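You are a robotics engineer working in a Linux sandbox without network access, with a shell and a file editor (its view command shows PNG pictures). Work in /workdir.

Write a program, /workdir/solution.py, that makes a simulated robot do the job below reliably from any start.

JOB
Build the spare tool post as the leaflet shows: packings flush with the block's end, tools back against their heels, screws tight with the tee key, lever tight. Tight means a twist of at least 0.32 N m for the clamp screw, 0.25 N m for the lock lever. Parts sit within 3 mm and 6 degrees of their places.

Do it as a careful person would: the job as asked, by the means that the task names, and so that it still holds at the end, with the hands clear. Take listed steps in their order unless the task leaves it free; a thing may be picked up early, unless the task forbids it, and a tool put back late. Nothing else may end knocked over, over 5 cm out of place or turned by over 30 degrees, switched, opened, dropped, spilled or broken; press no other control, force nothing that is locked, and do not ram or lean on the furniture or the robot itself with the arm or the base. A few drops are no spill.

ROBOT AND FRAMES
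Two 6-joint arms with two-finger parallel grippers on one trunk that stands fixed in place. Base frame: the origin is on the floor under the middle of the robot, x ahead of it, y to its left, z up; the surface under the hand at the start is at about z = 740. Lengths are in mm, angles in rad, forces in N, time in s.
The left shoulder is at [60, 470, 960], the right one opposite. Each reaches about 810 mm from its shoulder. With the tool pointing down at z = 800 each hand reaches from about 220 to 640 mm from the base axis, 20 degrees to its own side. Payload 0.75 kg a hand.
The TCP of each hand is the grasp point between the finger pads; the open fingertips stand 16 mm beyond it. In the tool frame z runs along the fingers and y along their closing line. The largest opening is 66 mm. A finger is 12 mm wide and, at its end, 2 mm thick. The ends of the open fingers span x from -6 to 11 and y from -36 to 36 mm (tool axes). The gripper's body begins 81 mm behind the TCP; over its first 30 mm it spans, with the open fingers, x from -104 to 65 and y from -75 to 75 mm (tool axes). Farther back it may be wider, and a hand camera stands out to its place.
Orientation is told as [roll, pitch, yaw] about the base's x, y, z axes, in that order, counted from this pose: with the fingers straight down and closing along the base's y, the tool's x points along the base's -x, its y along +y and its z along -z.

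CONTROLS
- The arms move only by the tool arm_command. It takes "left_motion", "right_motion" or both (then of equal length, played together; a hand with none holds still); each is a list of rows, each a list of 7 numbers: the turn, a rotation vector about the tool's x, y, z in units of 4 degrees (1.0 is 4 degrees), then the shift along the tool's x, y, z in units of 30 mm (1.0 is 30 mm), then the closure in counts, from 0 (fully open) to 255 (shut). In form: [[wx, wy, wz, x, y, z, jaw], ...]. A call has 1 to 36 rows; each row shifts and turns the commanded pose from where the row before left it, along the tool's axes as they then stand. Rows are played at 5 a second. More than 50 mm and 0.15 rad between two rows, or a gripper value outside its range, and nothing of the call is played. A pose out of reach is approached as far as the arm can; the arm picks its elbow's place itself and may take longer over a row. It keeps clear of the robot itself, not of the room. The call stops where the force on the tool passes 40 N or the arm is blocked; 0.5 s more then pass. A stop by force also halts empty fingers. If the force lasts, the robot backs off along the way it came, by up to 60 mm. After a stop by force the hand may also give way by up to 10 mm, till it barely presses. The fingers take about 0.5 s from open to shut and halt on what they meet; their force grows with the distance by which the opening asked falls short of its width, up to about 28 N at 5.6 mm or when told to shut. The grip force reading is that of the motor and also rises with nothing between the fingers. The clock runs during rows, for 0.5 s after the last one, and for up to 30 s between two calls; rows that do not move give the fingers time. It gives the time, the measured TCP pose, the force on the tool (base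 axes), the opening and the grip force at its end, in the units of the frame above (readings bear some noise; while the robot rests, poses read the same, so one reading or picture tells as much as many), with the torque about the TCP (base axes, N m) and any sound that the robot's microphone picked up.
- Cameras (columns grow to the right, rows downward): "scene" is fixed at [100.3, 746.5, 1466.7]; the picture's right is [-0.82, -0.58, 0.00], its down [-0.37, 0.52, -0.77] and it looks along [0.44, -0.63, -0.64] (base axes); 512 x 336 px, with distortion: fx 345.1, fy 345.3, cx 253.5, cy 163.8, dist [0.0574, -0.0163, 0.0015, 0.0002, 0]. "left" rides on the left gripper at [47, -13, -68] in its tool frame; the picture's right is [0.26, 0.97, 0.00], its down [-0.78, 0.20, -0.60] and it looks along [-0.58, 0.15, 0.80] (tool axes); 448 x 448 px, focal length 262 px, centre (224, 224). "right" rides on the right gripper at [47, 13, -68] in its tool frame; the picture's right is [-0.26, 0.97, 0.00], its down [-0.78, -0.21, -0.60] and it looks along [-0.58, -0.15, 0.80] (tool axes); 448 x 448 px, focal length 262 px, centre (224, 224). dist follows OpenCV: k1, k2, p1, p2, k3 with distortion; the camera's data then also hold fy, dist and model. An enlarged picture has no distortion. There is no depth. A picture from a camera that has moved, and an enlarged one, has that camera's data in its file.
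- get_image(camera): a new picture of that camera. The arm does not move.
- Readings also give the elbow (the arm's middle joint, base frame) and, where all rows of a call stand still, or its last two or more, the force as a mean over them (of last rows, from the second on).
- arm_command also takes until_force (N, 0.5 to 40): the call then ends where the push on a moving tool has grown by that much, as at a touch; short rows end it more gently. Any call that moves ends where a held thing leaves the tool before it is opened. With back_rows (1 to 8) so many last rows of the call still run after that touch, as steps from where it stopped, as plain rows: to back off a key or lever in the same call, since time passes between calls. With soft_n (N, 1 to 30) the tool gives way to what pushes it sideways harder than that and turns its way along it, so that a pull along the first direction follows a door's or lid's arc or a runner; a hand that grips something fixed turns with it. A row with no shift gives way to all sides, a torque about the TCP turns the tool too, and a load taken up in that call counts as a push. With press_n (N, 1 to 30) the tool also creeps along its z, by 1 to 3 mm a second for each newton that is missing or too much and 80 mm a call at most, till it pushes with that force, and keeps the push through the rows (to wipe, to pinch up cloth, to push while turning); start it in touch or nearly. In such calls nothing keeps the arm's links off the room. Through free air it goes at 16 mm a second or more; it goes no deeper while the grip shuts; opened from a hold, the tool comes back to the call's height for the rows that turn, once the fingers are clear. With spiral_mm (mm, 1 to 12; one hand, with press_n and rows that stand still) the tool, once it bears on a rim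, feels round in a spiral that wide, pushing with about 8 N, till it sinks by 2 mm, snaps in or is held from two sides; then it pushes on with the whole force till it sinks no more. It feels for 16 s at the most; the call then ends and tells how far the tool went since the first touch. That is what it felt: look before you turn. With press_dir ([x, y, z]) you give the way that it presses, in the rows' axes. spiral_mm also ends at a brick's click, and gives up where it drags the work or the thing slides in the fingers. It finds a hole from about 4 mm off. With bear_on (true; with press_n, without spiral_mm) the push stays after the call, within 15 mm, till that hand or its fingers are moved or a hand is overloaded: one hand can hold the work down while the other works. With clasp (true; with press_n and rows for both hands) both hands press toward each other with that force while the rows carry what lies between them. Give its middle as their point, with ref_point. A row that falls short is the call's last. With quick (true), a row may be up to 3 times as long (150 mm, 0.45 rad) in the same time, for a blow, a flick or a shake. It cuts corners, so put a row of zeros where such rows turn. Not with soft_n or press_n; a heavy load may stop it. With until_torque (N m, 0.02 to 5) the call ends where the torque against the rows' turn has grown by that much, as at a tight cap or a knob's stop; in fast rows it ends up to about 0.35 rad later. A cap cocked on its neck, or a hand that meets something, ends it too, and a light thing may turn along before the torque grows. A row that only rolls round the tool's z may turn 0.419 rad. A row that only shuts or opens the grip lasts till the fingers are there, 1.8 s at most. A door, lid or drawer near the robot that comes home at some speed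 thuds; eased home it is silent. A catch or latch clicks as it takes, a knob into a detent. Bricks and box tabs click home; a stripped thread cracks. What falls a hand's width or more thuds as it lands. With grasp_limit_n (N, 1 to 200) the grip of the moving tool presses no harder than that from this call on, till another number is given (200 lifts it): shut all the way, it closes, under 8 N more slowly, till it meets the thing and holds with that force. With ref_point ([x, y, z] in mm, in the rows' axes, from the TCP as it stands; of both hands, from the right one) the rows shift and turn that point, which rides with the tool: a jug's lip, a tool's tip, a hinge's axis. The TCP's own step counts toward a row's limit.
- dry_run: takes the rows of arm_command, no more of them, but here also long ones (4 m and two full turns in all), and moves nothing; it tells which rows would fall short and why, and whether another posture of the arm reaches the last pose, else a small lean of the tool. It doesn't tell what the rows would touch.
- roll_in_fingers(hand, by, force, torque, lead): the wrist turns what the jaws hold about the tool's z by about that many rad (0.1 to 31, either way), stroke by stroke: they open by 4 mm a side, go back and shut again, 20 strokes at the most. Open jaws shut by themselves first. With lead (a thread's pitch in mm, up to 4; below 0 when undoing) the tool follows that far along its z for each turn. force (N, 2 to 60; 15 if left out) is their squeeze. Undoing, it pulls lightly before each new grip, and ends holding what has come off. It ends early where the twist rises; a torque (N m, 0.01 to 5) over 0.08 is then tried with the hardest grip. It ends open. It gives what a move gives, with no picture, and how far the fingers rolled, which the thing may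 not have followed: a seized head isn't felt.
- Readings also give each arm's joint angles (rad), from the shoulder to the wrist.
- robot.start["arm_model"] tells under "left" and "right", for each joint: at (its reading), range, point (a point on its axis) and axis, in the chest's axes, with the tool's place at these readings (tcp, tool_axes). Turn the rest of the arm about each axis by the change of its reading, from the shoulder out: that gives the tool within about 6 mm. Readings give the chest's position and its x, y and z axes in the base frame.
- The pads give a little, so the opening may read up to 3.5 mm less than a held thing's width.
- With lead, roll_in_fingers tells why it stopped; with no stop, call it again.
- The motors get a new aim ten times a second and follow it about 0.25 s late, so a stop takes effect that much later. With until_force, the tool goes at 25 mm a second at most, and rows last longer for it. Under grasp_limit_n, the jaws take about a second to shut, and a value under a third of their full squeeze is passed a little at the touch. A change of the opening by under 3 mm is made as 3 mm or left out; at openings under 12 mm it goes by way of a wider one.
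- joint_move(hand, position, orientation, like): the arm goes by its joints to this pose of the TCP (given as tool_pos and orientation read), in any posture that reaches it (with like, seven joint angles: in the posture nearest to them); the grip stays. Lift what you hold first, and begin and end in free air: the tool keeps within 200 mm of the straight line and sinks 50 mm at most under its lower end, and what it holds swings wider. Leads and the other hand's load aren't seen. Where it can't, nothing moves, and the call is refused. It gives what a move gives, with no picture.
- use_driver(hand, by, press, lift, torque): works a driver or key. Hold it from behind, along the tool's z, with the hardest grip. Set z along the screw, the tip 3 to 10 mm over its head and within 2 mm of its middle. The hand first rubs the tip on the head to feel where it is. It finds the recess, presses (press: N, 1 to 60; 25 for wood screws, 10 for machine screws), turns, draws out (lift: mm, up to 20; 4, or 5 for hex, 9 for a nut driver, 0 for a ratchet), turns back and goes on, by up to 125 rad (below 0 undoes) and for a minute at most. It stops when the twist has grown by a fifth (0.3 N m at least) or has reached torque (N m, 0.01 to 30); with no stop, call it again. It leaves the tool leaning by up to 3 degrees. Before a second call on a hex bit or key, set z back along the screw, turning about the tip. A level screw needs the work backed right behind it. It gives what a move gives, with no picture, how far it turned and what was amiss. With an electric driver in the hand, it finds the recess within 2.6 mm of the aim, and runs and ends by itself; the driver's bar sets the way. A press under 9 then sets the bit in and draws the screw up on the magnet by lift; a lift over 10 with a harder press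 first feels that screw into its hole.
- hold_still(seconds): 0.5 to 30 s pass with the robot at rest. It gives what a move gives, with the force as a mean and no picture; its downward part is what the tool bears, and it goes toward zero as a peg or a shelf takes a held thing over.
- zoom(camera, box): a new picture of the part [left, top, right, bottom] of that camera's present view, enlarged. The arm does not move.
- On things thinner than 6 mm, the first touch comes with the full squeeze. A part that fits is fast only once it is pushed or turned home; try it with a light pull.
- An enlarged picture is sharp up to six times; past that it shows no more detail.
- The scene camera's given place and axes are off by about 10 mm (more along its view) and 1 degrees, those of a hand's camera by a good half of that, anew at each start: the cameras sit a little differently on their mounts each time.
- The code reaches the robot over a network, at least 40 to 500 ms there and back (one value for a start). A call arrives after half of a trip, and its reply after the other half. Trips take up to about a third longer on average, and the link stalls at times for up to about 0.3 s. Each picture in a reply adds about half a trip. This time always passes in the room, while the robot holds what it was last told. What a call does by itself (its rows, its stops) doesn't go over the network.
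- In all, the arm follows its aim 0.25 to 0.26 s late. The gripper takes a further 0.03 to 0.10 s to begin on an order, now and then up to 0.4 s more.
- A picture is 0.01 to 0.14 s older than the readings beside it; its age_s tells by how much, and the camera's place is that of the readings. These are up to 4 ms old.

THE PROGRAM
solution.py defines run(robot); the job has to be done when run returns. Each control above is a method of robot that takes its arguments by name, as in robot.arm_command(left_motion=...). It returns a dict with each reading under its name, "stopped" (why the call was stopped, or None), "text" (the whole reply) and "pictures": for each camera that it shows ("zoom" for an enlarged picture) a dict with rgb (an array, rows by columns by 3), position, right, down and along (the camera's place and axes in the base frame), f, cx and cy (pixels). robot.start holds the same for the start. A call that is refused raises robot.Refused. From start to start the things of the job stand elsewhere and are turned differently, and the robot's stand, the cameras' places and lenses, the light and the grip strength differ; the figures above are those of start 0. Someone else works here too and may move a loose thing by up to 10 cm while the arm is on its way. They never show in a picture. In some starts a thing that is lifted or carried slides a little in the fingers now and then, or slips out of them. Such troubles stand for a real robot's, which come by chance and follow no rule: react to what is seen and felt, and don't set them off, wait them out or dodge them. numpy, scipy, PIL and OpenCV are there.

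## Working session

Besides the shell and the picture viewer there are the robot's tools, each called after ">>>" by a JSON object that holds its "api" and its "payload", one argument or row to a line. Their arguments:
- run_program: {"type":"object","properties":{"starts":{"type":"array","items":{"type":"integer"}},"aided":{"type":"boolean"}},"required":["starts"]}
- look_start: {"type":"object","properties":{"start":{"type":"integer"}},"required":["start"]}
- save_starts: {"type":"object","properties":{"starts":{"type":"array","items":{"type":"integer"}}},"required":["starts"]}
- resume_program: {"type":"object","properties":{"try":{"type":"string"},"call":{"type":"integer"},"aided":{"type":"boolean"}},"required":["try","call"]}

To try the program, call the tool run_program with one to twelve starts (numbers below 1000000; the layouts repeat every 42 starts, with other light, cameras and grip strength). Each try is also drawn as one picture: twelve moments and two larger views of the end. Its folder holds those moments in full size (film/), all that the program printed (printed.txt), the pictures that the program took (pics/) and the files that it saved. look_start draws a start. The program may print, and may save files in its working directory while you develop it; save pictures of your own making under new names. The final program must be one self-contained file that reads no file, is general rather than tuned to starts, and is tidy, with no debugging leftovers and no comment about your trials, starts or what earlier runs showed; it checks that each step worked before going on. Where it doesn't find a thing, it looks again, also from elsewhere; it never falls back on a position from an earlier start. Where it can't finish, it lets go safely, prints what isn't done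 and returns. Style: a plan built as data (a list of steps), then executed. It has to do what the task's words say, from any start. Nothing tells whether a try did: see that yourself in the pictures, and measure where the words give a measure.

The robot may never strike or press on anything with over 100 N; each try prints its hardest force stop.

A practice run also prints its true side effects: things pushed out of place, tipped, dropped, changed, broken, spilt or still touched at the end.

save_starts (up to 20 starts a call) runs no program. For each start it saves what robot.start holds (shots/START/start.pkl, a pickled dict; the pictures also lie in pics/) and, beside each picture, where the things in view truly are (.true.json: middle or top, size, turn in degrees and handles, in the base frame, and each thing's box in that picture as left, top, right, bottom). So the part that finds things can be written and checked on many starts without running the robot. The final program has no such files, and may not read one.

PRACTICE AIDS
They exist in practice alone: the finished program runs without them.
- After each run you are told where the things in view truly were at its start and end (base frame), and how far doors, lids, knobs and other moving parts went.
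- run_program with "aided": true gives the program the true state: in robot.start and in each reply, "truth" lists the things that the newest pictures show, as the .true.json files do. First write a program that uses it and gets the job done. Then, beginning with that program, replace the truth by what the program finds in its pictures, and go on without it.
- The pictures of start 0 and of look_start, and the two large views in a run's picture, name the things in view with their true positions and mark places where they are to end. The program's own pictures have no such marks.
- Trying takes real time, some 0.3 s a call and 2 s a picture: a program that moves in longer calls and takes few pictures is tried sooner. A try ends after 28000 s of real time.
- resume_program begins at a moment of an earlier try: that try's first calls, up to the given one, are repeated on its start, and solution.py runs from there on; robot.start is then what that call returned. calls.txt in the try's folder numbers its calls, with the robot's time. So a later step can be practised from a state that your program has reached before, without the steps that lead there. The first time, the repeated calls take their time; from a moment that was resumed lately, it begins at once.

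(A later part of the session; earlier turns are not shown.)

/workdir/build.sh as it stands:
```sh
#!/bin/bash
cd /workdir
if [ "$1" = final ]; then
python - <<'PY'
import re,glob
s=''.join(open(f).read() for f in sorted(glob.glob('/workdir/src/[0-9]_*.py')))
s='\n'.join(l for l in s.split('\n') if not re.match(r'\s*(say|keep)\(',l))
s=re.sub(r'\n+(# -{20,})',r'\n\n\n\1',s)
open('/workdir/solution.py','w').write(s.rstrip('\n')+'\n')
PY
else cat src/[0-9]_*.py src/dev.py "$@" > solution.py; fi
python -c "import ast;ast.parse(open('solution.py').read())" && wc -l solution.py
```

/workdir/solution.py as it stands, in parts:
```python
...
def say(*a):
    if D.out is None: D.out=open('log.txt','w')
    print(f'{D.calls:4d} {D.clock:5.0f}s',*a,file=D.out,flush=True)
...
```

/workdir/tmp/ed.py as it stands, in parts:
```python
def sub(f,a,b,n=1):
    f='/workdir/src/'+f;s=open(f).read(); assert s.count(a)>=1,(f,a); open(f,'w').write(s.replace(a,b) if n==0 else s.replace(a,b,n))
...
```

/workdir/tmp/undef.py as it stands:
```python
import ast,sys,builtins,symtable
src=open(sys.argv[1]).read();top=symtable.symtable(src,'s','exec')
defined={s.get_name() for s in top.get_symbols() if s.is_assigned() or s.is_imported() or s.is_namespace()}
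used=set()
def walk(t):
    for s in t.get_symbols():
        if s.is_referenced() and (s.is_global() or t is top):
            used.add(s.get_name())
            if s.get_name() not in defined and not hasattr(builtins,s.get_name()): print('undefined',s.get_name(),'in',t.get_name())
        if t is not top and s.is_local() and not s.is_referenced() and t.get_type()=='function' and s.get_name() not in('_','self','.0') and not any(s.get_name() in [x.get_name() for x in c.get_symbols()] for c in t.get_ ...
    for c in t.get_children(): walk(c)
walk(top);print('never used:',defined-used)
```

```bash
cd /workdir; cat src/9_zplan.py; sed -n 95,205p src/8_handle.py
```

```text
# ---------------------------------------------------------------- the steps of the job

def calibrate(cell):
    cell.sightings.clear()
    for arm in cell.arms:
        cell.find_fingers(arm)
        cell.travel(arm, cell.home(arm))
    for arm in cell.arms:
        cell.calibrate(arm)


def bring_within_reach(cell):
    """Moves the parts that the finished post would shield from both hands."""
    block = cell.slide.pose @ at(z=8)
    post = [Thing('block', block), Thing('collar', block @ at(z=42))]
    post += [Thing(kind, block @ place @ on) for place in PACKING_PLACES
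             for kind, on in (('packing', at()), ('tool', ON_PACKING))]
    for thing in cell.standing():
        if thing.kind in PINCHES and thing.kind != 'key' and length(thing.middle - cell.slide.middle) < 260:
            everything, cell.things = cell.things, [t for t in cell.things if t.kind not in PINCHES] + post
            stances = (Stance(cell, thing, thing.pose, skew=skew * DEG) for skew in (0, 28, -28, 56, -56))
            shielded = not any(stance.is_possible() for stance in stances)
            cell.things = everything
            if shielded and cell.inspect(thing):
                move_aside(cell, thing)


def put_on_stud(cell, kind, height, hovers):
    seat, thing = cell.slide.pose @ at(z=height), locate(cell, kind)
    for _ in range(3):
        thing.pose = thing.pose @ max(SYMMETRIES[kind], key=lambda turn: np.trace((thing.pose @ turn)[:3, :3]))
        if length(gap(thing.pose, seat) * [0, 0, 25, 1, 1, 1]) < 4:
            thing.mounted = True
            return
        thing = thread_on(cell, thing, seat, hovers)
    raise Trouble(f'the {kind} is not on its seat')


def put_in_slot(cell, kind, slot):
    if kind == 'tool' and ('tool', slot) not in cell.fitted:
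        put_in_slot(cell, 'packing', slot)
    if (kind, slot) not in cell.fitted:
        slide_in(cell, kind, slot, *ENTRIES[kind, slot])
    set_right(cell, slot, 1.1)


def put_in_screw(cell, number):
    hole = SCREW_HOLES[number]
    if ('screw', number) in cell.fitted:
        depths = np.linspace(LEAD_IN, SCREW_TRAVEL, 5)
        examine(cell, cell.fitted['screw', number], cell.block, [cell.block.pose @ at(*hole - d * Z) for d in depths])
    else:
        start_thread(cell, 'screw', number, cell.block, hole, LEAD_IN)
    run_down(cell, cell.fitted['screw', number], hole)


def put_on_lever(cell):
    if ('lever', 0) in cell.fitted:
        heights = np.linspace(STUD_TOP - LEVER_LEAD_IN, LEVER_SEAT, 3)
        guesses = [cell.slide.pose @ at(z=height) @ turn for height in heights for turn in turns(18)]
        examine(cell, cell.fitted['lever', 0], cell.slide, guesses)
    else:
        start_thread(cell, 'lever', 0, cell.slide, STUD_TOP * Z, LEVER_LEAD_IN, rub=1.3)
    run_lever_down(cell, cell.fitted['lever', 0])


def tighten_lever(cell):
    put_on_lever(cell)
    if not any(pull_lever(cell, cell.fitted['lever', 0]) for _ in range(12)):
        raise Trouble('the lever does not get tight')


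def clear_hands(cell):
    for arm in cell.arms:
        cell.travel(arm, cell.home(arm))


ENTRIES = {('packing', 0): (0, 0, 4), ('packing', 1): (17, 17, 3), ('tool', 0): (2.8, -0.4, 2.3), ('tool', 1): (2.8, 0.3, 2.3)}
PLAN = [
    ('calibrate the arms on the slide', calibrate),
    ('find the parts', Cell.survey),
    ('bring the parts within reach', bring_within_reach),
    ('put the sleeve on', put_on_stud, 'sleeve', 0, [STUD_TOP + 3]),
    ('put the ring on', put_on_stud, 'ring', 0, [STUD_TOP + 4, 51]),
    ('put the block on', put_on_stud, 'block', 8, [96, 44]),
    *[(f'put {kind} {slot + 1} in', put_in_slot, kind, slot) for kind, slot in ENTRIES],
    *[(f'run screw {number + 1} down', put_in_screw, number) for number in range(4)],
    *[(f'check slot {slot + 1}', set_right, slot, 1.6) for slot in (0, 1)],
    *[(f'look at the socket of screw {number + 1}', find_socket, number) for number in range(4)],
    *[(f'tighten screw {number + 1}', tighten, number) for number in range(4)],
    ('put the key back', stow_key),
    ('square the block', square_block),
    ('put the collar on', put_on_stud, 'collar', 50.3, [STUD_TOP - 47]),
    ('put the washer on', put_on_stud, 'washer', 78.6, [STUD_TOP - 75]),
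    ('run the lever down', put_on_lever),
    ('tighten the lever', tighten_lever),
    ('take the hands away', clear_hands),
]
ATTEMPTS = 6


def back_out(cell, arm):
    """Frees a hand, and what it holds, from whatever they are close to."""
    arm.rows = []
    if not arm.held:
        arm.grip(arm.opening + 6 * (arm.jaw > 250 and arm.opening > 2))
    if arm.clearance(arm.pose, arm.opening, cell.obstacles()) < 8:
        way_out = at(z=LOOK) @ arm.pose if arm.way_out is None else arm.way_out
        arm.glide(way_out if arm.held else arm.pose @ at(z=-LOOK), step=6, free=False)


def lay_down(cell, arm):
    """Lays the held thing on the table: as it is meant to rest if the grasp allows that, else as it is held."""
    thing, points = arm.held, cell.obstacles()
    as_held = resting(thing.kind, pose(arm.pose @ thing.in_hand))
    for places in ([T @ turn for T in resting_poses(cell, thing) for turn in SYMMETRIES.get(thing.kind, turns(1))],
                   [at(*spot) @ turn @ as_held for spot in free_spots(cell, thing) for turn in turns(12)]):
        tools = np.array(places) @ inv(thing.in_hand)
        costs = strain(arm, [tools, at(z=30) @ tools])
        for T in tools[costs.argsort()[:min(100, (costs < np.inf).sum())]]:
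            if room(gripper_shape(round(arm.width + SPARE)), T, points) > 0.5:
                cell.travel(arm, at(z=30) @ T)
                arm.glide(T, step=6, free=False)
                return let_go(arm)
    raise Trouble(f'there is no place to lay the {thing.kind} down')


def recover(cell, keep_key):
    """Brings both arms back to where any step can begin."""
    for arm in cell.arms:
        if arm.held and arm.held.mounted or arm.held and arm.held is arm.twin.held:
            let_go(arm)
        back_out(cell, arm)
    for arm in cell.arms:
        if arm.held and arm.held.kind != 'key':
            lay_down(cell, arm)
        elif arm.held and not keep_key:
            stow_key(cell)
    for arm in cell.arms:
        if not arm.held:
            cell.travel(arm, cell.home(arm))


def attempt(action, *arguments):
    """Tells whether an action went through; prints the reason if not."""
    try:
        action(*arguments)
        return True
    except Exception as trouble:
        print(f'{trouble}')
        say('   TROUBLE', traceback.format_exc())
        return False


def release(cell):
    for arm in cell.arms:
        if arm.held:
            arm.rows = []
            let_go(arm)


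def execute(cell, plan):
    for number, (name, action, *arguments) in enumerate(plan):
        say('#####', name)
        for tries_left in reversed(range(ATTEMPTS)):
            if attempt(action, cell, *arguments):
                break
            if not any(attempt(recover, cell, tries_left > 0) for _ in range(3)):
                attempt(release, cell)
                attempt(recover, cell, False)
        else:
            print('Not done:', '; '.join(step[0] for step in plan[number:]))
            return
        keep(cell, PLAN.index(plan[number]))
    print('The tool post is built.')


def run(robot):
    execute(Cell(robot), PLAN)
def covering(cell, thing):
    """A loose part that lies on this thing, or None."""
    for other in cell.standing(thing):
        if other.kind in PINCHES and not other.mounted and other.middle[2] > thing.middle[2] + 2:
            if room(thing.shape, thing.pose, apply(other.pose, other.shape.skin[0]), floor=False) < 2.5:
                return other


def perches(cell, kind, axes):
    """Poses at which a part that was let go over the post, turned about so, may have come to rest on it."""
    if kind == 'screw':
        holes = [hole for number, hole in enumerate(SCREW_HOLES) if (kind, number) not in cell.fitted]
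        return [cell.block.pose @ at(*hole - LEAD_IN * Z) for hole in holes]
    leans = [at()] + [turn @ rx(15 * DEG) @ inv(turn) for turn in turns(6)]
    return [pose(T @ levelled(axes), apply(cell.slide.pose, z * Z)) for z in range(0, 97, 6) for T in leans if kind in BORED]


def is_there(cell, thing):
    """Looks closely at a loose thing, on the table or on the post, and corrects its pose."""
    if thing.middle[2] < cell.slide.pose[2, 3] or length((thing.middle - cell.slide.pose[:3, 3])[:2]) > 80:
        return cell.inspect(thing)
    with contextlib.suppress(Missing):
        examine(cell, thing, cell.slide, perches(cell, thing.kind, thing.pose))
        return True
    return False


def locate(cell, kind):
    """A loose thing of this kind, freshly looked at.  It is sought all over the table, and then on the post."""
    for shift, swing in (((0, 0), 0.0), ((40, -50), 0.5), ((-20, 50), -0.5), (None, None)):
        loose = [t for t in cell.all(kind) if not t.mounted]
        thing = min(loose, key=lambda t: length(t.middle - cell.slide.middle) / 100 - t.middle[2], default=None)
        if thing and is_there(cell, thing):
            return thing
        if shift:
            cell.survey(shift, swing)
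            cell.fallen.add(kind)
    if (poses := perches(cell, kind, at())) and is_there(cell, thing := Thing(kind, poses[len(poses) // 2])):
        cell.things = [t for t in cell.things if t not in loose] + [thing]
        return thing
    raise Trouble(f'no {kind} is found')


def fetch(cell, thing, goals):
    """Gets a thing into a hand so that it can go to one of its goals; returns the arm and the pose to go to."""
    if (other := covering(cell, thing)) and cell.inspect(other):
        move_aside(cell, other)
        thing = locate(cell, thing.kind)
    for _ in range(5):
        start, a, g, end = plan_transfer(cell, thing, stances := goals(thing))
        arm = take(cell, start, a, g)
        if end in stances:
            return arm, end.choice(a, g)
        set_down(cell, arm, end.choice(a, g))
        if not cell.inspect(thing):
            break
    raise Trouble(f'the {thing.kind} could not be taken the right way round')


def meeting_places(cell, thing):
    """Poses in free air at which the hands may pass a thing, with their costs."""
    tilts, points = (0, 45, -45, 90, -90) if thing.kind in cell.fallen else [0], cell.obstacles(thing)
    places = [at(x, y, z) @ turn @ rx(tilt * DEG) for x in (410, 480) for y in range(-210, 211, 70) for z in (840, 920)
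              for turn in turns(24) for tilt in tilts]
    places = np.array([T for T in places if room(thing.shape, T, points) > 20])
    return places, 2 * (length(places[:, :2, 3] - cell.slide.middle[:2]) < 130) + (places[:, 2, 3] - TABLE) / 200


def hands_fit(kind, *pair):
    """Tells whether, with these two grasps, each hand can come and go while the other one holds the thing."""
    G, widths, _ = grasps(kind)
    skins = [apply(G[g], gripper_shape(round(widths[g] + SPARE)).skin[0]) for g in pair]
    return all(room(gripper_shape(WIDE if back == LOOK else round(widths[g] + 2 * SPARE)), G[g] @ at(z=-back), skin, False) > 7
               for back in (0, 20, LOOK) for g, skin in zip(pair, skins[::-1]))


class Relay:
    """The ways to pass a thing from hand to hand: costs by the grasps of the left and of the right hand."""

    def __init__(self, cell, thing):
        self.kind, self.points, G = thing.kind, cell.obstacles(thing), grasps(thing.kind)[0]
        self.places, costs = meeting_places(cell, thing)
        self.ease = np.float32([[strain(arm, [self.places @ H, self.places @ H @ at(z=-70)]) + costs / 2 for H in G]
                                for arm in cell.arms])
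        self.costs = np.array([(row[fine] + self.ease[1][:, fine]).min(1, initial=np.inf) + 4
                               for row, fine in zip(self.ease[0], self.ease[0] < np.inf)])
        for point, least in ((TIP, 25), (-100 * Z, 125)):
            spots = (G @ at(*point))[:, :3, 3]
            self.costs[length(spots[:, None] - spots) < least] = np.inf

    def place(self, left, right):
        """The best free place to meet with these grasps.  If there is none, they are ruled out."""
        totals, holds = self.ease[0, left] + self.ease[1, right], grasps(self.kind)[0][[left, right]]
        for T in self.places[totals.argsort()[:hands_fit(self.kind, left, right) * min(12, (totals < np.inf).sum())]]:
            if all(room(gripper_shape(WIDE), T @ H, self.points) > 20 for H in holds):
                return T
        self.costs[left, right] = np.inf

    def chain(self, firsts, lasts):
        """The cheapest first arm and grasp; then, for each hand-over, its place and the taker's grasp."""
        while True:
            links, to_go = np.array([self.costs, self.costs.T]), [lasts]
            for _ in range(3):
                to_go.append(np.minimum(lasts, (links + to_go[-1][::-1, None]).min(2)))
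            if (totals := firsts + to_go.pop()).min() == np.inf:
                raise Unreachable(f'the hands cannot pass the {self.kind}')
            (a, g), passes = (first := np.unravel_index(totals.argmin(), totals.shape)), []
            while to_go and (sums := links[a, g] + to_go.pop()[1 - a]).min() < lasts[a, g]:
                taken = sums.argmin()
                passes.append((self.place(*(g, taken)[::1 - 2 * a]), taken))
                a, g = 1 - a, taken
```

```bash
cd /workdir; cat src/5_arm.py; head -30 src/1_math.py; cat src/dev.py | head -60
```

```text
# ---------------------------------------------------------------- the arms

SIDES = {'left': -1, 'right': 1}
RANGES = np.array([[-3.0, 3.0], [-1.7, 1.21], [0.64, 2.9], [-2.9, 2.9], [0.2, 2.1], [-2.95, 2.95]])
STOPS = np.array([[-3.03, 3.03], [-1.8, 1.21], [0.61, 3.08], [-3.03, 3.03], [0.1, 2.18], [-3.03, 3.03]])
READING_OFFSETS = np.array([0, -1.4, 0.9, 0, -0.2, 0]) / 1000
DROOP = np.array([0, 54, 16, 40, 40, 0]) / 1e6
YIELD = np.array([0, 6, 2, 16, 16, 16]) / 1e6
FRICTION = np.array([2, 10.5, 6.5, 3, 4, 2.5]) / 1000
TRUNK_FRONT, TRUNK_TOP = 182, 843
ARM_WEIGHT, LIFTING_MOMENT = 9.0, 7330.0
UPPER_ARM, CROOK = np.hypot(60, 300), np.arctan2(60, 300)


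def shoulder(side):
    return np.array([60, -470 * SIDES[side], 960.0])


def links(side, q):
    s = SIDES[side]
    steps = [at(*shoulder(side)) @ rz(s * q[0]), ry(q[1]), at(60, 0, 300) @ ry(q[2]),
             at(z=300) @ rz(s * q[3]), ry(q[4]), rz(s * q[5]) @ at(z=200)]
    return np.array(list(itertools.accumulate(steps, np.matmul)))


def forward(side, q):
    return links(side, q)[-1]


def jacobian(side, q, point=(0, 0, 0)):
    """How the tool turns, and a point of the tool frame moves, with each joint."""
    L = links(side, q)
    axes = np.where(np.array([1, 0, 0, 1, 0, 1])[:, None], SIDES[side] * L[:, :3, 2], L[:, :3, 1])
    return np.concatenate([axes.T, np.cross(axes, apply(L[-1], point) - L[:, :3, 3]).T])


def elbow_angle(side, T):
    """The elbow's angle at one tool pose or many; a pose that is too far gives a straight elbow."""
    reach = length(T[..., :3, 3] - 200 * T[..., :3, 2] - shoulder(side))
    return CROOK + np.arccos(np.clip((reach ** 2 - UPPER_ARM ** 2 - 300 ** 2) / (600 * UPPER_ARM), -1, 1))


def inverse(side, T):
    """The joint angles of one tool pose or many."""
    s, wrist = SIDES[side], (T[..., :3, 3] - 200 * T[..., :3, 2] - shoulder(side)).T
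    bend = elbow_angle(side, T) - CROOK
    lift = np.arctan2(np.hypot(*wrist[:2]), wrist[2]) - np.arctan2(300 * np.sin(bend), UPPER_ARM + 300 * np.cos(bend))
    forearm = Rotation.from_euler('ZY', np.transpose([heading(wrist), lift + bend]))
    x, y, z = (forearm.inv().as_matrix() @ T[..., :3, :3]).T
    return np.transpose([s * heading(wrist), lift - CROOK, bend + CROOK, s * heading(z),
                         np.arccos(np.clip(z[2], -1, 1)), s * np.arctan2(y[2], -x[2])])


def trunk_gap(T):
    """The gap between the gripper, at one pose or many, and the robot's trunk."""
    poses, skin = T.reshape(-1, 4, 4), gripper_shape(OPEN).skin[0][::12]
    gaps, near = np.full(len(poses), 100.0), poses[:, 0, 3] - 200 * poses[:, 0, 2].clip(0) < TRUNK_FRONT + 170
    x, z = (poses[near, k, :3] @ skin.T + poses[near, k, 3:] for k in (0, 2))
    gaps[near] = np.maximum(x - TRUNK_FRONT, z - TRUNK_TOP).min(1)
    return gaps.reshape(T.shape[:-2])


def leverage(side, q):
    """The lever of the hand's weight about each joint."""
    return jacobian(side, q, (0, 0, -100))[5]


def camera_pose(picture):
    axes = np.stack([picture['right'], picture['down'], picture['along']], 1)
    return pose(Rotation.from_matrix(axes).as_matrix(), picture['position'])


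class Arm:
    """One arm.  It leads each joint's command by that joint's droop and friction."""

    def __init__(self, robot, side, fallen):
        self.robot, self.side, self.fallen, self.twin = robot, side, fallen, None
        self.errors = np.zeros(14)
        self.lead, self.band = np.zeros(6), np.zeros(6)
        self.jaw, self.held, self.grasp, self.width = 0.0, None, None, 0.0
        self.command, self.rows, self.goal, self.directions = None, [], None, None
        self.jolted, self.way_out = False, None
        self.read(robot.start)
        self.lens = inv(forward(side, self.q)) @ camera_pose(robot.start['pictures'][side])

    def read(self, reply):
        side, self.reply = self.side, reply
        told = pose(Rotation.from_euler('xyz', reply[side + '_orientation']).as_matrix() @ ry(np.pi)[:3, :3],
                    reply[side + '_tool_pos'])
        q = np.delete(reply[side + '_joint angles'], 2) + READING_OFFSETS
        J, trust = jacobian(side, q), belief(0.06, 0.12)
        self.q = q + np.linalg.solve(J.T @ trust @ J + np.eye(6) / 0.0007 ** 2, J.T @ trust @ gap(told, forward(side, q)))
        self.opening = reply[side + '_opening']

    def true_pose(self, q, errors=None):
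        """Where the fingers truly are at these readings: joint offsets, sag, and the fingers' seat."""
        e = self.errors if errors is None else errors
        sag = np.array([0, e[6], e[7], 0, 0, 0]) * leverage(self.side, q) / 500
        return forward(self.side, q + e[:6] + sag) @ twist(e[8:])

    @property
    def pose(self):
        return self.true_pose(self.q)

    def joints(self, T):
        """The readings at which the fingers truly are at T."""
        q = inverse(self.side, T @ inv(twist(self.errors[8:]))) - self.errors[:6]
        return q - np.array([0, *self.errors[6:8], 0, 0, 0]) * leverage(self.side, q) / 500

    def leeway(self, T):
        """How far the joints are from the ends of their ranges, and from the trunk, at one tool pose or many."""
        q = inverse(self.side, T) - self.errors[:6]
        return np.minimum(np.minimum(q - RANGES[:, 0], RANGES[:, 1] - q).min(-1), trunk_gap(T) / 400)

    def clearance(self, T, opening, points):
        """The gap that the hand and its load leave to the table and to the points, with the tool at T."""
        load = room(self.held.shape, T @ self.held.in_hand, points) if self.held else np.inf
        return min(load, room(gripper_shape(round(opening)), T, points))

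    def azimuth(self, point):
        return heading(np.subtract(point[:2], shoulder(self.side)[:2]))

    def balls(self, q):
        """Balls that cover the forearm and the hand: their centres and radii."""
        L = links(self.side, q)
        forearm = np.c_[np.linspace(L[2, :3, 3], L[3, :3, 3], 6), np.full(6, 50)]
        return np.concatenate([forearm, np.c_[apply(L[-1], HAND_BALLS[:, :3]), HAND_BALLS[:, 3]]])

    def aim(self, q, directions):
        """The commanded pose that holds the joints at q while they turn in these directions."""
        droop = DROOP * leverage(self.side, q)
        if self.held:
            centre = apply(self.held.in_hand, self.held.shape.middle)
            droop += YIELD * WEIGHTS.get(self.held.kind, 0.5) * jacobian(self.side, q, centre)[5]
        friction = FRICTION + 0.42 * abs(droop) + self.band
        return forward(self.side, np.clip(q + droop + self.lead + directions * friction, *STOPS.T))

    def queue(self, *poses):
        """Adds the rows that lead to these commanded poses."""
        for T in poses:
            for piece in between(self.command, T, 48, 0.145):
                d = gap(inv(self.command) @ piece, np.eye(4))
                self.rows.append([*d[:3] / (4 * DEG), *d[3:] / 30, self.jaw])
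                self.command = piece

    def trace(self, path):
        """Adds the rows that run through these joint readings."""
        path = np.array([self.goal if self.rows else self.q, *path])
        if abs(np.diff(path, axis=0)).max() > 1.0:
            raise Trouble(f'the {self.side} wrist would have to swing round')
        pieces = [np.linspace(a, b, int(abs(b - a).max() / 0.2) + 2)[1:] for a, b in zip(path, path[1:])]
        path = np.concatenate([path[:1], *pieces])
        directions = np.clip(np.diff(path, axis=0) / 0.0004, -1, 1)
        self.queue(*[self.aim(q, d) for q, d in zip(path, [directions[0], *directions])])
        self.goal, self.directions = path[-1], directions[-1]

    def send(self, **options):
        """Plays the rows."""
        rows, self.rows = self.rows, []
        for k in range(0, len(rows), 36):
            self.read(self.robot.arm_command(**{self.side + '_motion': rows[k:k + 36]}, **options))
            self.twin.read(self.reply)
            if why := self.reply['stopped'] or 'out of reach' in self.reply['text'] and 'a pose is out of reach':
                self.command, self.jolted = forward(self.side, self.q), True
                self.resync()
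                raise (Slip if 'left the tool' in why else Stop)(f'the {self.side} arm was stopped: {why}')

    def follow(self, path, free=True):
        """Runs through joint readings and rests in the middle of the friction's band, where nothing creeps."""
        for _ in range(3):
            self.trace(path)
            self.queue(self.command, self.command, self.aim(self.goal, 0))
            try:
                self.send()
                break
            except Slip:
                self.check_hold()
                path = path[length(path - self.q).argmin():]
        if free and abs(self.goal - self.q).max() > 0.06:
            self.jolted = True
            raise Trouble(f'the {self.side} arm does not get where it is sent')
        if free:
            short = np.clip(self.goal - self.q, -0.012, 0.012)
            self.lead = np.clip(self.lead + 0.25 * short * abs(self.directions), -0.02, 0.02)
            self.band = np.clip(self.band + 0.06 * short * self.directions, -0.003, 0.004)

    def arrive(self, path):
        """Follows a path through free air to a pose that the hand can come back to."""
        self.way_out = None
        self.follow(path)
        if abs(self.lead).max() > 0.008:
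            self.resync()
        self.way_out = self.pose

    def line(self, *poses, step=15.0, turn=0.1):
        """Joint readings on straight lines through true poses, from where the rows end."""
        first = self.true_pose(self.goal) if self.rows else self.pose
        return [self.joints(T) for A, B in zip([first, *poses], poses) for T in between(A, B, step, turn)]

    def glide(self, *poses, step=15.0, turn=0.1, free=True):
        self.follow(self.line(*poses, step=step, turn=turn), free)

    def yielding(self, point):
        """The step of the command that presses a point of the tool 1 mm straight down on what bears it."""
        J = jacobian(self.side, self.q, point)
        step = J @ (YIELD * J[5])
        return -step / step[5]

    def twist_about(self, point):
        """The twist on the tool, in N m, about the vertical through a point."""
        force, torque = (self.reply[self.side + name] for name in ('_contact_force', '_ft_torque'))
        return torque[2] + np.cross(self.pose[:3, 3] - point, force)[2] / 1000

    def check_hold(self):
        if self.held and not -4.5 < self.opening - self.width < 4:
            lost, self.held = self.held, None
            self.fallen.add(lost.kind)
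            raise Slip(f'the {lost.kind} is not in the fingers')

    def roll(self, angle):
        """Adds rows that turn only the last joint."""
        n = int(abs(angle) / 0.36) + 1
        self.rows += [[0, 0, angle / n / (4 * DEG), 0, 0, 0, self.jaw] for _ in range(n + 1)]
        self.rows[-1][2], self.command = 0, self.command @ rz(angle)

    def settle(self, T, point=TIP, sideways=0.6, height=1.0, tries=5, free=True):
        """Small corrections, with as few of the large joints as will do, until a tool point is in place."""
        learned = self.lead, self.band
        for _ in range(tries):
            error = gap(T @ at(*point), self.pose @ at(*point))
            if length(error[3:5]) < sideways and abs(error[5]) < height and length(error[:3]) < 0.8 * DEG:
                break
            J, trust = jacobian(self.side, self.q, point), belief(0.4, (sideways / 2, sideways / 2, height / 2))
            choices = []
            for moving in itertools.product((0, 1), repeat=3):
                K = J * [*moving, 1, 1, 1]
                step = np.linalg.solve(K.T @ trust @ K + np.eye(6) / 0.02 ** 2, K.T @ trust @ error)
                left = error - K @ step
                choices.append((left @ trust @ left + 3 * sum(moving), step))
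            self.follow([self.q + min(choices, key=lambda c: c[0])[1]], free)
        if length(gap(T @ at(*point), self.pose @ at(*point))[3:]) > 3.5:
            self.lead, self.band = learned

    def set_jaw(self, opening):
        """Takes effect with the next move."""
        self.jaw = float(np.clip(255 * (1 - opening / OPEN), 0, 255))

    def grip(self, opening, **options):
        self.set_jaw(opening)
        self.queue(self.command, self.command)
        self.send(**options)

    def wake(self, T):
        """Sets the commanded pose anew, by a move of the joints."""
        q = self.joints(T)
        command = self.aim(q - self.lead, 0)
        angles = Rotation.from_matrix((command @ ry(np.pi))[:3, :3]).as_euler('xyz')
        self.read(self.robot.joint_move(hand=self.side, position=command[:3, 3], orientation=angles,
                                        like=np.insert(q, 2, 0)))
        self.command, self.lead, self.jolted = command, np.zeros(6), False

    def resync(self):
        """Makes the commanded pose known again; its reckoning is lost at a stop, and drifts with many rows."""
        with contextlib.suppress(self.robot.Refused):
            self.wake(self.pose)

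    def looking(self, point, distance, azimuth, tilt, roll=0.0, pixel=(0, -0.3)):
        """The tool pose that shows a point in the part of the picture that the fingers leave free."""
        camera = tool_axes(azimuth, tilt, roll) @ self.lens
        return pose(camera, point - distance * unit(camera[:3, :3] @ [*pixel, 1])) @ inv(self.lens)

    def sight(self, T, points):
        """The share of the points that the camera shows past the fingers and their load, with the tool at T."""
        eye, points = self.lens[:3, 3], apply(inv(T), points)
        x, y, z = apply(inv(self.lens), points).T
        seen = (np.maximum(abs(x), abs(y)) < 0.8 * z) & ~finger_shape(round(self.opening)).hides(eye, points)
        return (seen & ~self.held.shape.hides(*(apply(inv(self.held.in_hand), p) for p in (eye, points)))).mean()

    def view(self, points=None, margin=1.25):
        """A new picture, enlarged round the points if there are any."""
        box = None
        if points is not None:
            P = apply(inv(self.pose @ self.lens), points)
            u = np.clip(224 + 262.3 * P[:, :2] / np.maximum(P[:, 2:], 10), 0, 448)
            size = int(np.clip(margin * np.ptp(u, axis=0).max() + 8, 76, 448))
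            corner = np.clip((u.min(0) + u.max(0) - size) / 2, 0, 448 - size).astype(int).tolist()
            box = corner + [c + size for c in corner] if size < 400 else None
        reply = self.robot.zoom(camera=self.side, box=box) if box else self.robot.get_image(camera=self.side)
        picture = reply['pictures']['zoom' if box else self.side]
        view = View(picture, self.pose @ self.lens, [(finger_shape(round(self.opening)), self.pose)])
        view.arm, view.q = self, self.q.copy()
        return view

"""Builds the spare tool post as its leaflet shows.

The hand cameras find every thing by fitting a model of its edges to the pictures.  The bolted
slide serves as the gauge that the arms are calibrated on.  Poses are 4 x 4 matrices in the base
frame, lengths are in mm and angles in rad.
"""
import contextlib
import functools
import itertools
from dataclasses import dataclass, field

import cv2
import numpy as np
from scipy.optimize import least_squares
from scipy.spatial import ConvexHull, KDTree
from scipy.spatial.transform import Rotation

DEG = np.pi / 180
TABLE = 740.0
X, Y, Z = np.eye(3)


class Trouble(Exception):
    """A step did not go as planned."""


class Stop(Trouble):
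    """An arm met a force or a torque that ended its move."""



import pickle,time,sys,os,traceback
np.set_printoptions(precision=2,suppress=True,linewidth=200)
class Dev: pass
D=Dev();D.views=[];D.tag='';D.calls=0;D.truth={};D.moves=[];D.t0=time.time();D.clock=0
D.cap=1e9
class Cap(BaseException): pass
class Spy:
    Refused=None
    def __init__(s,r): s.r=r;s.start=r.start;s.Refused=r.Refused
    def __getattr__(s,n):
        f=getattr(s.r,n)
        def g(**k):
            D.calls+=1;r=f(**k);D.last=r;D.clock=r.get('clock',D.clock)
            if D.clock>D.cap: raise Cap()
            if r.get('stopped'): say('   !!',n,r['stopped'])
            if 'sound' in r.get('text','').lower() or 'heard' in r.get('text','').lower(): say('   SOUND',[l for l in r['text'].split('\n') if 'sound' in l.lower() or 'heard' in l.lower()])
            return r
        return g
def spool(b):
    with open('views.bin','ab') as f: k=f.tell();f.write(b.tobytes())
    return k,len(b)
_view=Arm.view
def _v(self,*a,**k):
    v=_view(self,*a,**k);v.log=dict(at=spool(cv2.imencode('.png',v.rgb)[1]),f=v.f,c=v.centre+.5,camera=v.camera.copy(),tag=D.tag,call=D.calls,side=self.side,q=self.q.copy(),pose=self.pose,opening=self.opening,truth=D.last.get('truth'),fits=[],lens=self.lens.copy());D.views.append(v.log);return v
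Arm.view=_v
_refine=refine
def kind_of(sh): return next((k for k,v in SHAPES.items() if v is sh),None)
def refine(shape,start,prior,views,*a,**k):
    f=_refine(shape,start,prior,views,*a,**k)
    for v in views:
        if hasattr(v,'log'): v.log['fits'].append((kind_of(shape),f.pose,f.score,f.points,start,v.camera.copy()))
    return f
def P(T): return f"[{T[0,3]:.1f} {T[1,3]:.1f} {T[2,3]:.1f} | "+' '.join(f'{a:.1f}' for a in Rotation.from_matrix(T[:3,:3]).as_euler('xyz',degrees=True))+']'
def G(A,B): g=gap(A,B);return f"(rot {g[:3]/DEG} mm {g[3:]})"
D.out=None
def say(*a):
    if D.out is None: D.out=open('log.txt','w')
    print(f'{D.calls:4d} {D.clock:5.0f}s',*a,file=D.out,flush=True)
def dump():
    pickle.dump(D.views,open('log.pkl','wb'));pickle.dump(D.moves,open('moves.pkl','wb'));say('real',round(time.time()-D.t0),'cpu',round(time.process_time()))
def state_of(c):
    T=c.things;ix=lambda t:None if t is None else T.index(t)
    return dict(things=[dict(t.__dict__) for t in T],arms=[{**{k:v for k,v in a.__dict__.items() if k not in('robot','reply','held','twin')},'held':ix(a.held)} for a in c.arms],extra={k:v for k,v in c.__dict__.items() if k not in('robot','arms','slide','things','sightings','watch','fitted')},fitted={k:ix(v) for k,v in c.fitted.items()})
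def keep(c,name):
    pickle.dump(dict(state_of(c),call=D.calls),open(f'state_{name}.pkl','wb'));say('== kept',name)
def restore(robot,s):
    c=Cell.__new__(Cell);c.robot=robot;c.things=[Thing(**t) for t in s['things']];c.slide=c.things[0];c.sightings=[];c.arms=[];c.__dict__.update(s['extra']);c.fitted={k:c.things[v] for k,v in s.get("fitted",{}).items()};c.__dict__.setdefault("sockets",{});c.__dict__.setdefault("fallen",set())
    if getattr(c,'margins',None) is None and getattr(c,'table',None) is not None:
        h=ConvexHull(c.table[:,:2]).equations;c.margins=30-(c.table[:,:2]@h[:,:2].T+h[:,2]).max(1)
    for a in s['arms']:
        A=Arm.__new__(Arm);A.jolted=False;A.way_out=None;A.__dict__.update(a);A.robot=robot;A.fallen=c.fallen;A.rows=[];A.held=None if a['held'] is None else c.things[a['held']];c.arms.append(A)
    c.arms[0].twin,c.arms[1].twin=c.arms[::-1]
    D.calls=s['call'];return c
def run(robot):
    robot=Spy(robot)
    try: experiment(robot)
    except Exception: say(traceback.format_exc())
    except Cap: say('CAP',traceback.format_exc());print('capped')
    dump()
```

```bash
cd /workdir; cat src/6_cell.py
```

```text
# ---------------------------------------------------------------- the work cell

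SURVEY_SPOTS = [(-160, 420), (0, 430), (150, 380), (130, 170), (-10, 220), (-160, 220), (-150, 30)]


@dataclass(eq=False)
class Thing:
    kind: str
    pose: np.ndarray
    mounted: bool = False
    in_hand: np.ndarray = field(default_factory=lambda: np.eye(4))

    @property
    def shape(self):
        return SHAPES[self.kind]

    @property
    def middle(self):
        return apply(self.pose, self.shape.middle)


class Cell:
    """The two arms, and what is known of the things round them."""

    def __init__(self, robot):
        self.fallen = set()
        self.arms = left, right = [Arm(robot, side, self.fallen) for side in SIDES]
        left.twin, right.twin = right, left
        self.slide, self.table, self.margins, self.key_yaw = None, None, None, None
        self.things, self.sightings = [], []
        self.fitted, self.sockets = {}, {}

    @property
    def block(self):
        return self.all('block')[0]

    def move(self, thing, T):
        """Notes a thing's new pose.  What is fitted into the block goes with the block."""
        if thing.kind == 'block':
            for part in self.fitted.values():
                if part.kind != 'lever':
                    part.pose = T @ inv(thing.pose) @ part.pose
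        thing.pose = T

    def unfit(self, thing):
        thing.mounted, self.fitted = False, {place: t for place, t in self.fitted.items() if t is not thing}

    def on_stud(self, thing):
        return length((thing.pose - self.slide.pose)[:2, 3]) < 10

    def standing(self, *but):
        """All the things that are in no hand."""
        return [t for t in self.things if t not in but and all(t is not arm.held for arm in self.arms)]

    def obstacles(self, *but):
        return np.concatenate([apply(t.pose, t.shape.skin[0]) for t in self.standing(*but)] + [np.zeros((1, 3))])

    def view(self, arm, points=None, margin=1.25):
        view, other = arm.view(points, margin), arm.twin
        view.hands = view.blockers + [(gripper_shape(round(other.opening)), other.pose)]
        return self.aimed(view, None)

    def aimed(self, view, thing):
        """The view, with whatever is mounted or held as blockers of the sight on this thing."""
        view.blockers = view.hands + [(t.shape, t.pose) for t in self.standing(thing) if t.mounted]
        view.blockers += [(a.held.shape, a.pose @ a.held.in_hand) for a in self.arms if a.held not in (None, thing)]
        return view

    # ---- moving about

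    def home(self, arm):
        return pose(tool_axes(0.15 * SIDES[arm.side]), shoulder(arm.side) + [300, 50 * SIDES[arm.side], 60])

    def apart(self, arm, q):
        """The gap between the hands and forearms, with this arm at the joint angles q."""
        mine, theirs = arm.balls(q), arm.twin.balls(arm.twin.q)
        return (length(mine[:, None, :3] - theirs[:, :3]) - mine[:, 3:] - theirs[:, 3]).min()

    def free_way(self, arm, goal):
        """Joint readings from here to the goal, over whatever stands in between; None if there are none."""
        points, opening, other = self.obstacles(), max(arm.opening, OPEN * (1 - arm.jaw / 255)), arm.twin
        if other.held:
            points = np.concatenate([points, apply(other.pose, gripper_shape(round(other.opening)).skin[0]),
                                     apply(other.pose @ other.held.in_hand, other.held.shape.skin[0])])

        def gap_at(q):
            T = arm.true_pose(q)
            return min(arm.clearance(T, opening, points), trunk_gap(T))

        first, last = (gap_at(q) - 2 for q in (arm.q, goal))
        for wanted, rise in itertools.product((22, 12, 6), (0, 40, 80, 130, 190, 260)):
            floor = min(forward(arm.side, q)[2, 3] for q in (arm.q, goal))
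            tops = [q - np.eye(6)[1] * max(0, floor + rise - forward(arm.side, q)[2, 3]) / abs(leverage(arm.side, q)[1])
                    for q in (arm.q, goal)]
            way = joint_line(arm.side, arm.q, *tops, goal)
            if all(gap_at(q) > min(wanted, first + 2 * k, last + 2 * (len(way) - 1 - k)) for k, q in enumerate(way)):
                return way

    def open_jaw(self, arm, opening):
        """Sets an empty hand's opening for its next move, after drawing back to where there is room for it."""
        points = self.obstacles()
        back = next((b for b in range(0, 80, 20) if room(gripper_shape(round(opening)), arm.pose @ at(z=-b), points) > 8), 80)
        if back:
            arm.glide(arm.pose @ at(z=-back), step=10)
        arm.set_jaw(opening)

    def travel(self, arm, T, opening=OPEN, right_of_way=True):
        """Goes to a pose through free air; with the right of way, the other arm makes room if it has to."""
        if not arm.held:
            self.open_jaw(arm, opening)
        if arm.jolted:
            arm.resync()
        for retreats_left in reversed(range(3)):
            for back in (0, 30, 60):
                if way := self.free_way(arm, arm.joints(T @ at(z=-back))):
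                    way += [arm.joints(T @ at(z=-b)) for b in range(back - 15, -1, -15)]
                    if right_of_way:
                        self.make_room(arm, way)
                    return arm.arrive(way)
            retreat = at(z=30) @ arm.pose if arm.held else arm.pose @ at(z=-35)
            before, after = (arm.clearance(U, arm.opening, self.obstacles()) for U in (arm.pose, retreat))
            if not retreats_left or arm.leeway(retreat) < -0.03 or after < min(before, 8):
                raise Trouble(f'the {arm.side} arm has no free way')
            arm.glide(retreat, step=10)

    def make_room(self, arm, way):
        """Sends the other arm home if this way leads too close to it."""
        other, gaps = arm.twin, [self.apart(arm, q) for q in way]
        close = gaps[-1] < 20 or min(gaps) < min(20, self.apart(arm, arm.q) - 3)
        if close and length(gap(other.pose, self.home(other))[3:]) > 30:
            self.travel(other, self.home(other), right_of_way=False)

    # ---- calibration

    def find_fingers(self, arm):
        """Measures where the camera sits from the fingers in its pictures."""
        arm.wake(pose(tool_axes(0.2 * SIDES[arm.side], 0.9), shoulder(arm.side) + [370, 110 * SIDES[arm.side], 140]))
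        for aside in ([0], (-10, 0, 10), (-14, -5, 5, 14)):
            view = arm.view()
            view.camera, view.blockers, outline = arm.lens, [], finger_outline(arm.opening)
            shifts = [at(*arm.lens[:3, :3] @ shift) for shift in itertools.product(aside, aside, range(-21, 22, 3))]
            starts = [view.slid(outline, view.slid(outline, T, 60), 20) for T in shifts]
            fit = max((refine(outline, T, belief(0.5, 5), [view], pivot=arm.lens[:3, 3]) for T in starts),
                      key=lambda f: f.score)
            if fit.score > 0.68:
                arm.lens = inv(fit.pose) @ arm.lens
                return
            arm.glide(arm.pose @ ry(-0.25))
        raise Trouble(f'the {arm.side} camera does not show its fingers')

    def find_slide(self, arm):
        """Looks for the green plate of the slide and returns the picture's best fit."""
        for x, y in ((480, 0), (480, 130), (480, -130), (600, 0), (380, 0)):
            T = arm.looking(np.array([x, y, TABLE]), 370, arm.azimuth((x, y)) / 2, 0.15)
            if arm.leeway(T) < 0:
                continue
            self.travel(arm, T)
            view, shape, fits = arm.view(), SHAPES['slide'], []
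            for dx, dy in itertools.product((-70, 70), (-80, 20, 120)):
                start = view.slid(shape, at(x + dx, y + dy, TABLE + SLIDE_HEIGHT), 60, level=True)
                start = view.slid(shape, start, 16, level=True)
                fits.append(refine(shape, start, belief(4, 20), [view]))
            fit = max(fits, key=lambda f: f.score * min(f.points, 100))
            if fit.score > 0.55 and fit.points > 60:
                return view, fit
        raise Trouble('the slide is not found')

    def note_slide(self, view, fit):
        """Adds a sighting of the slide, and solves for its place and the errors of both arms."""
        spread = np.linalg.inv(fit.information + belief(20, 100)) + np.linalg.inv(belief(0.05, 0.25))
        weight = np.linalg.cholesky(np.linalg.inv(spread)).T
        self.sightings.append((view.arm, view.q, view.arm.lens @ inv(view.camera) @ fit.pose, weight))
        spreads = np.array([1.5 * DEG] * 6 + [0.3 * DEG] * 2 + [0.25 * DEG] * 3 + [1.0] * 3)

        def residuals(x):
            errors = dict(zip(self.arms, x[4:].reshape(2, -1) * spreads))
            slide = at(x[0], x[1], TABLE + SLIDE_HEIGHT + x[2]) @ rz(x[3] * DEG)
            seen = [w @ gap(arm.true_pose(q, errors[arm]) @ T, slide) for arm, q, T, w in self.sightings]
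            return np.concatenate(seen + [[x[2] / 0.3, x[3] / 10], x[4:]])

        x = np.concatenate([fit.pose[:2, 3], [0, 0]] + [arm.errors / spreads for arm in self.arms])
        x = least_squares(residuals, x, loss='soft_l1', f_scale=2.0, max_nfev=12).x
        for arm, errors in zip(self.arms, x[4:].reshape(2, -1) * spreads):
            arm.errors = errors
        if self.slide is None:
            self.slide = Thing('slide', np.eye(4), mounted=True)
            self.things.append(self.slide)
        self.slide.pose = at(x[0], x[1], TABLE + SLIDE_HEIGHT + x[2]) @ rz(x[3] * DEG)

    def calibrate(self, arm):
        self.note_slide(*self.find_slide(arm))
        shape, centre = self.slide.shape, apply(self.slide.pose, (0, -20, 15))
        for swing, tilt, roll, distance in ((0, 10, 0, 270), (-35, 15, 0, 260), (0, 0, -50, 270), (0, 0, 50, 270),
                                            (40, 15, 0, 260), (25, 35, 0, 230), (0, 45, 0, 300), (-25, 35, 0, 230),
                                            (0, 20, 0, 210)):
            poses = [arm.looking(centre, distance, arm.azimuth(centre) + swing * DEG, (tilt + more) * DEG, roll * DEG)
                     for more in (0, 10, 20)]
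            poses = [T for T in poses if arm.leeway(T) > 0.05 and T[2, 3] > TABLE + 150]
            if poses:
                self.travel(arm, poses[0])
                view = self.aimed(self.view(arm, apply(self.slide.pose, shape.corners), 1.1), self.slide)
                start = view.slid(shape, self.slide.pose, 40)
                fit = refine(shape, start, belief(2, 8), [view])
                if fit.score > 0.5:
                    self.note_slide(view, fit)
        if sum(sighting[0] is arm for sighting in self.sightings) < 4:
            raise Trouble(f'the {arm.side} arm could not be calibrated')
        self.travel(arm, self.home(arm))

    # ---- finding things

    def look_from_above(self, arm, spot, distance, swing=0.0, least_tilt=0):
        """Brings the camera over a spot, as steeply as the arm and the things round it allow."""
        for farther, tilt in itertools.product((0, 50, 100), range(least_tilt, 70, 10)):
            T = arm.looking(spot, distance + farther, arm.azimuth(spot) + swing, tilt * DEG, pixel=(0, -0.42))
            if arm.leeway(T) > 0.05 and arm.clearance(T, OPEN, self.obstacles()) > 20:
                self.travel(arm, T)
                return True
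        return False

    def survey(self, shift=(0, 0), swing=0.0):
        """Pictures the whole table and finds all the loose things anew."""
        stud, views = self.slide.pose[:3, 3], []
        for arm in self.arms:
            for x, y in np.add(SURVEY_SPOTS, shift):
                if self.look_from_above(arm, stud + [x, -y * SIDES[arm.side], -SLIDE_HEIGHT], 310, swing):
                    views.append(self.view(arm))
            self.travel(arm, self.home(arm))
        chart = Chart(views, stud[:2] + [-260, -620], stud[:2] + [450, 620], self.fallen)
        margins = CELL * cv2.distanceTransform(np.pad(chart.table, 1), cv2.DIST_L2, 3)[1:-1, 1:-1]
        self.table, self.margins = chart.places[margins > 30][::40], margins[margins > 30][::40]
        self.things = [t for t in self.things if t.mounted or t not in self.standing()]
        for kind in LIES:
            for _ in range(COUNTS.get(kind, 1) + 3):
                if len(self.all(kind)) == COUNTS.get(kind, 1) or (found := chart.pick_out(kind))[0] < 0.95:
                    break
                thing = Thing(kind, found[1])
                real = found[0] > 1.5 or kind == 'leaflet' or self.inspect(thing)
                chart.strike(kind, thing.pose if real else found[1], real)
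                if real:
                    self.things.append(thing)

    def nearest_arm(self, point):
        """The arm that is nearest to a point, by preference one with an empty hand."""
        return min(self.arms, key=lambda arm: length(point - shoulder(arm.side)) + 300 * bool(arm.held))

    def all(self, kind):
        return [t for t in self.things if t.kind == kind]

    def inspect(self, thing):
        """Looks closely from two sides; tells whether the thing is there or close by, and corrects its pose."""
        T, reach = thing.pose, thing.shape.radius + 14
        for swings in ((-0.6, 0.6, 0), (0.9, 0.2, -0.3), (-0.9, -0.2, 0.3)):
            centre, views = apply(T, thing.shape.middle), []
            nearest, least_tilt = self.nearest_arm(centre), 15 * (thing.kind == 'packing')
            for arm in nearest, nearest.twin:
                for swing in swings:
                    if len(views) < 2 and self.look_from_above(arm, centre, 150 + 1.3 * reach, swing, least_tilt):
                        views.append(self.view(arm, centre + reach * circle(8), 1.0))
                if views:
                    break
            else:
                return False
            chart = Chart(views, centre[:2] - reach - 10, centre[:2] + reach + 10, self.fallen)
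            for other in self.all(thing.kind):
                if other is not thing:
                    chart.strike(other.kind, other.pose)
            looks, T = chart.confirm(thing.kind, T)
            say('   look', thing.kind, round(looks, 2), P(T))
            if looks < 0.75 or looks > 1.12 and length(apply(T, thing.shape.middle) - centre) < 14:
                break
        thing.pose = T if looks > 1 else thing.pose
        return looks > 1


def room(shape, T, points, floor=True):
    """The gap that a shape at T leaves to the table and to the points."""
    corners = apply(T, shape.corners)
    near = ((points > corners.min(0) - 25) & (points < corners.max(0) + 25)).all(1)
    return shape.distance(apply(inv(T), points[near])).min(initial=min(25, corners[:, 2].min() - TABLE) if floor else 25)


def joint_line(side, *corners):
    """Joint angles on straight lines between the corners, in steps that make a row."""
    way = []
    for a, b in zip(corners, corners[1:]):
        speed = jacobian(side, (a + b) / 2) @ (b - a)
        n = int(np.ceil(max(length(speed[3:]) / 28, length(speed[:3]) / 0.11, abs(b - a).max() / 0.13)))
        way += [a + (b - a) * k / n for k in range(1, n + 1)]
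    return way or [corners[-1]]
```

```bash
cd /workdir; python - <<'PY'
import sys; sys.path.insert(0,'tmp')
from ed import *
sub('9_zplan.py',"""        say('#####', name)
""","""        say('#####', name)
        print(f"{cell.arms[0].reply['clock']:.0f} s: {name}")
""")
sub('9_zplan.py',"print(f'{trouble}')","print(f'    {trouble}')")
PY
./build.sh final; python tmp/undef.py solution.py; grep -nE "say\(|keep\(|traceback|pickle|open\(" solution.py; python -m pyflakes solution.py 2>/dev/null | head; awk 'length>130' solution.py | wc -l; cp solution.py final_v1.py; free -m
```

```text
2624 solution.py
unused T in swept
unused z in genexpr
unused u in paints
unused v in paints
unused points in best_shift
unused shape in shows_colours
unused T in shows_colours
unused colours in shows_colours
unused corners in both_fingers
unused opening in both_fingers
unused skin in is_taken
unused middle in confirm
unused T in rolled_to_nose
unused views in turned_to_hole
unused step in line
unused turn in line
unused robot in __init__
unused but in standing
unused rise in free_way
unused floor in free_way
unused errors in residuals
unused slide in residuals
unused centre in calibrate
unused swing in calibrate
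unused tilt in calibrate
unused roll in calibrate
unused distance in calibrate
unused kind in all
unused height in flipped
unused distance in draw_near
unused toward in draw_near
unused cell in perches
unused axes in perches
unused leans in perches
unused tilts in meeting_places
unused points in meeting_places
unused costs in __init__
unused arm in __init__
unused tilt in remeasure
unused kind in swung_out
unused web in swung_out
unused short in push_flush
unused tilt in push_flush
unused z in plan_strokes
unused home in look_past_key
unused points in look_past_key
unused rim in look_past_key
unused T in look_past_key
unused azimuths in crank
unused as_held in lay_down
never used: {'put_in_screw', 'run', 'seen', 'tighten'}
0
               total        used        free      shared  buff/cache   available
Mem:            3984         414        3261          13         559        3569
Swap:              0           0           0
```

```bash
cd /workdir; grep -nE "\bseen\b" solution.py | cut -c1-170 | head -20
```

```text
36:    """A thing is not seen where it should be."""
264:        seen = ~self.hides(eye, points) if self.solids else np.ones(len(points), bool)
265:        return points[seen], directions[seen]
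282:LIKENESS = np.array([[0.45 * (seen == wanted) + 0.55 * (seen not in ('table', 'dark') and (seen, wanted) != ('wood', 'dark'))
283:                      for wanted in PAINTS] for seen in PAINTS], np.float32)
313:        seen = ((u > 2) & (u < len(self.rgb) - 3)).all(1) & ((points - eye) @ self.camera[:3, 2] > 15)
315:            rays, middle = points[seen] - eye, apply(T, shape.middle) - eye
317:                seen[seen] = ~shape.hides(apply(inv(T), eye), apply(inv(T), points[seen]))
318:        return seen
325:        seen = self.sees(points)
326:        points, directions = points[seen], directions[seen] @ T[:3, :3].T
364:        """The paints seen on a level grid, weighted by how steeply each is looked at."""
720:        """How well the close views show a thing that was last seen at a pose, and its exact pose."""
1057:        seen = (np.maximum(abs(x), abs(y)) < 0.8 * z) & ~finger_shape(round(self.opening)).hides(eye, points)
1058:        return (seen & ~self.held.shape.hides(*(apply(inv(self.held.in_hand), p) for p in (eye, points)))).mean()
1253:            seen = [w @ gap(arm.true_pose(q, errors[arm]) @ T, slide) for arm, q, T, w in self.sightings]
1254:            return np.concatenate(seen + [[x[2] / 0.3, x[3] / 10], x[4:]])
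1639:        raise Trouble(f'the {thing.kind} is not seen in the fingers')
1819:    """Corrects each view's camera so that the base is seen where it is known to be."""
1829:    """Fits a thing anew, from its last pose and from the guesses; tells whether it was seen clearly."""
```

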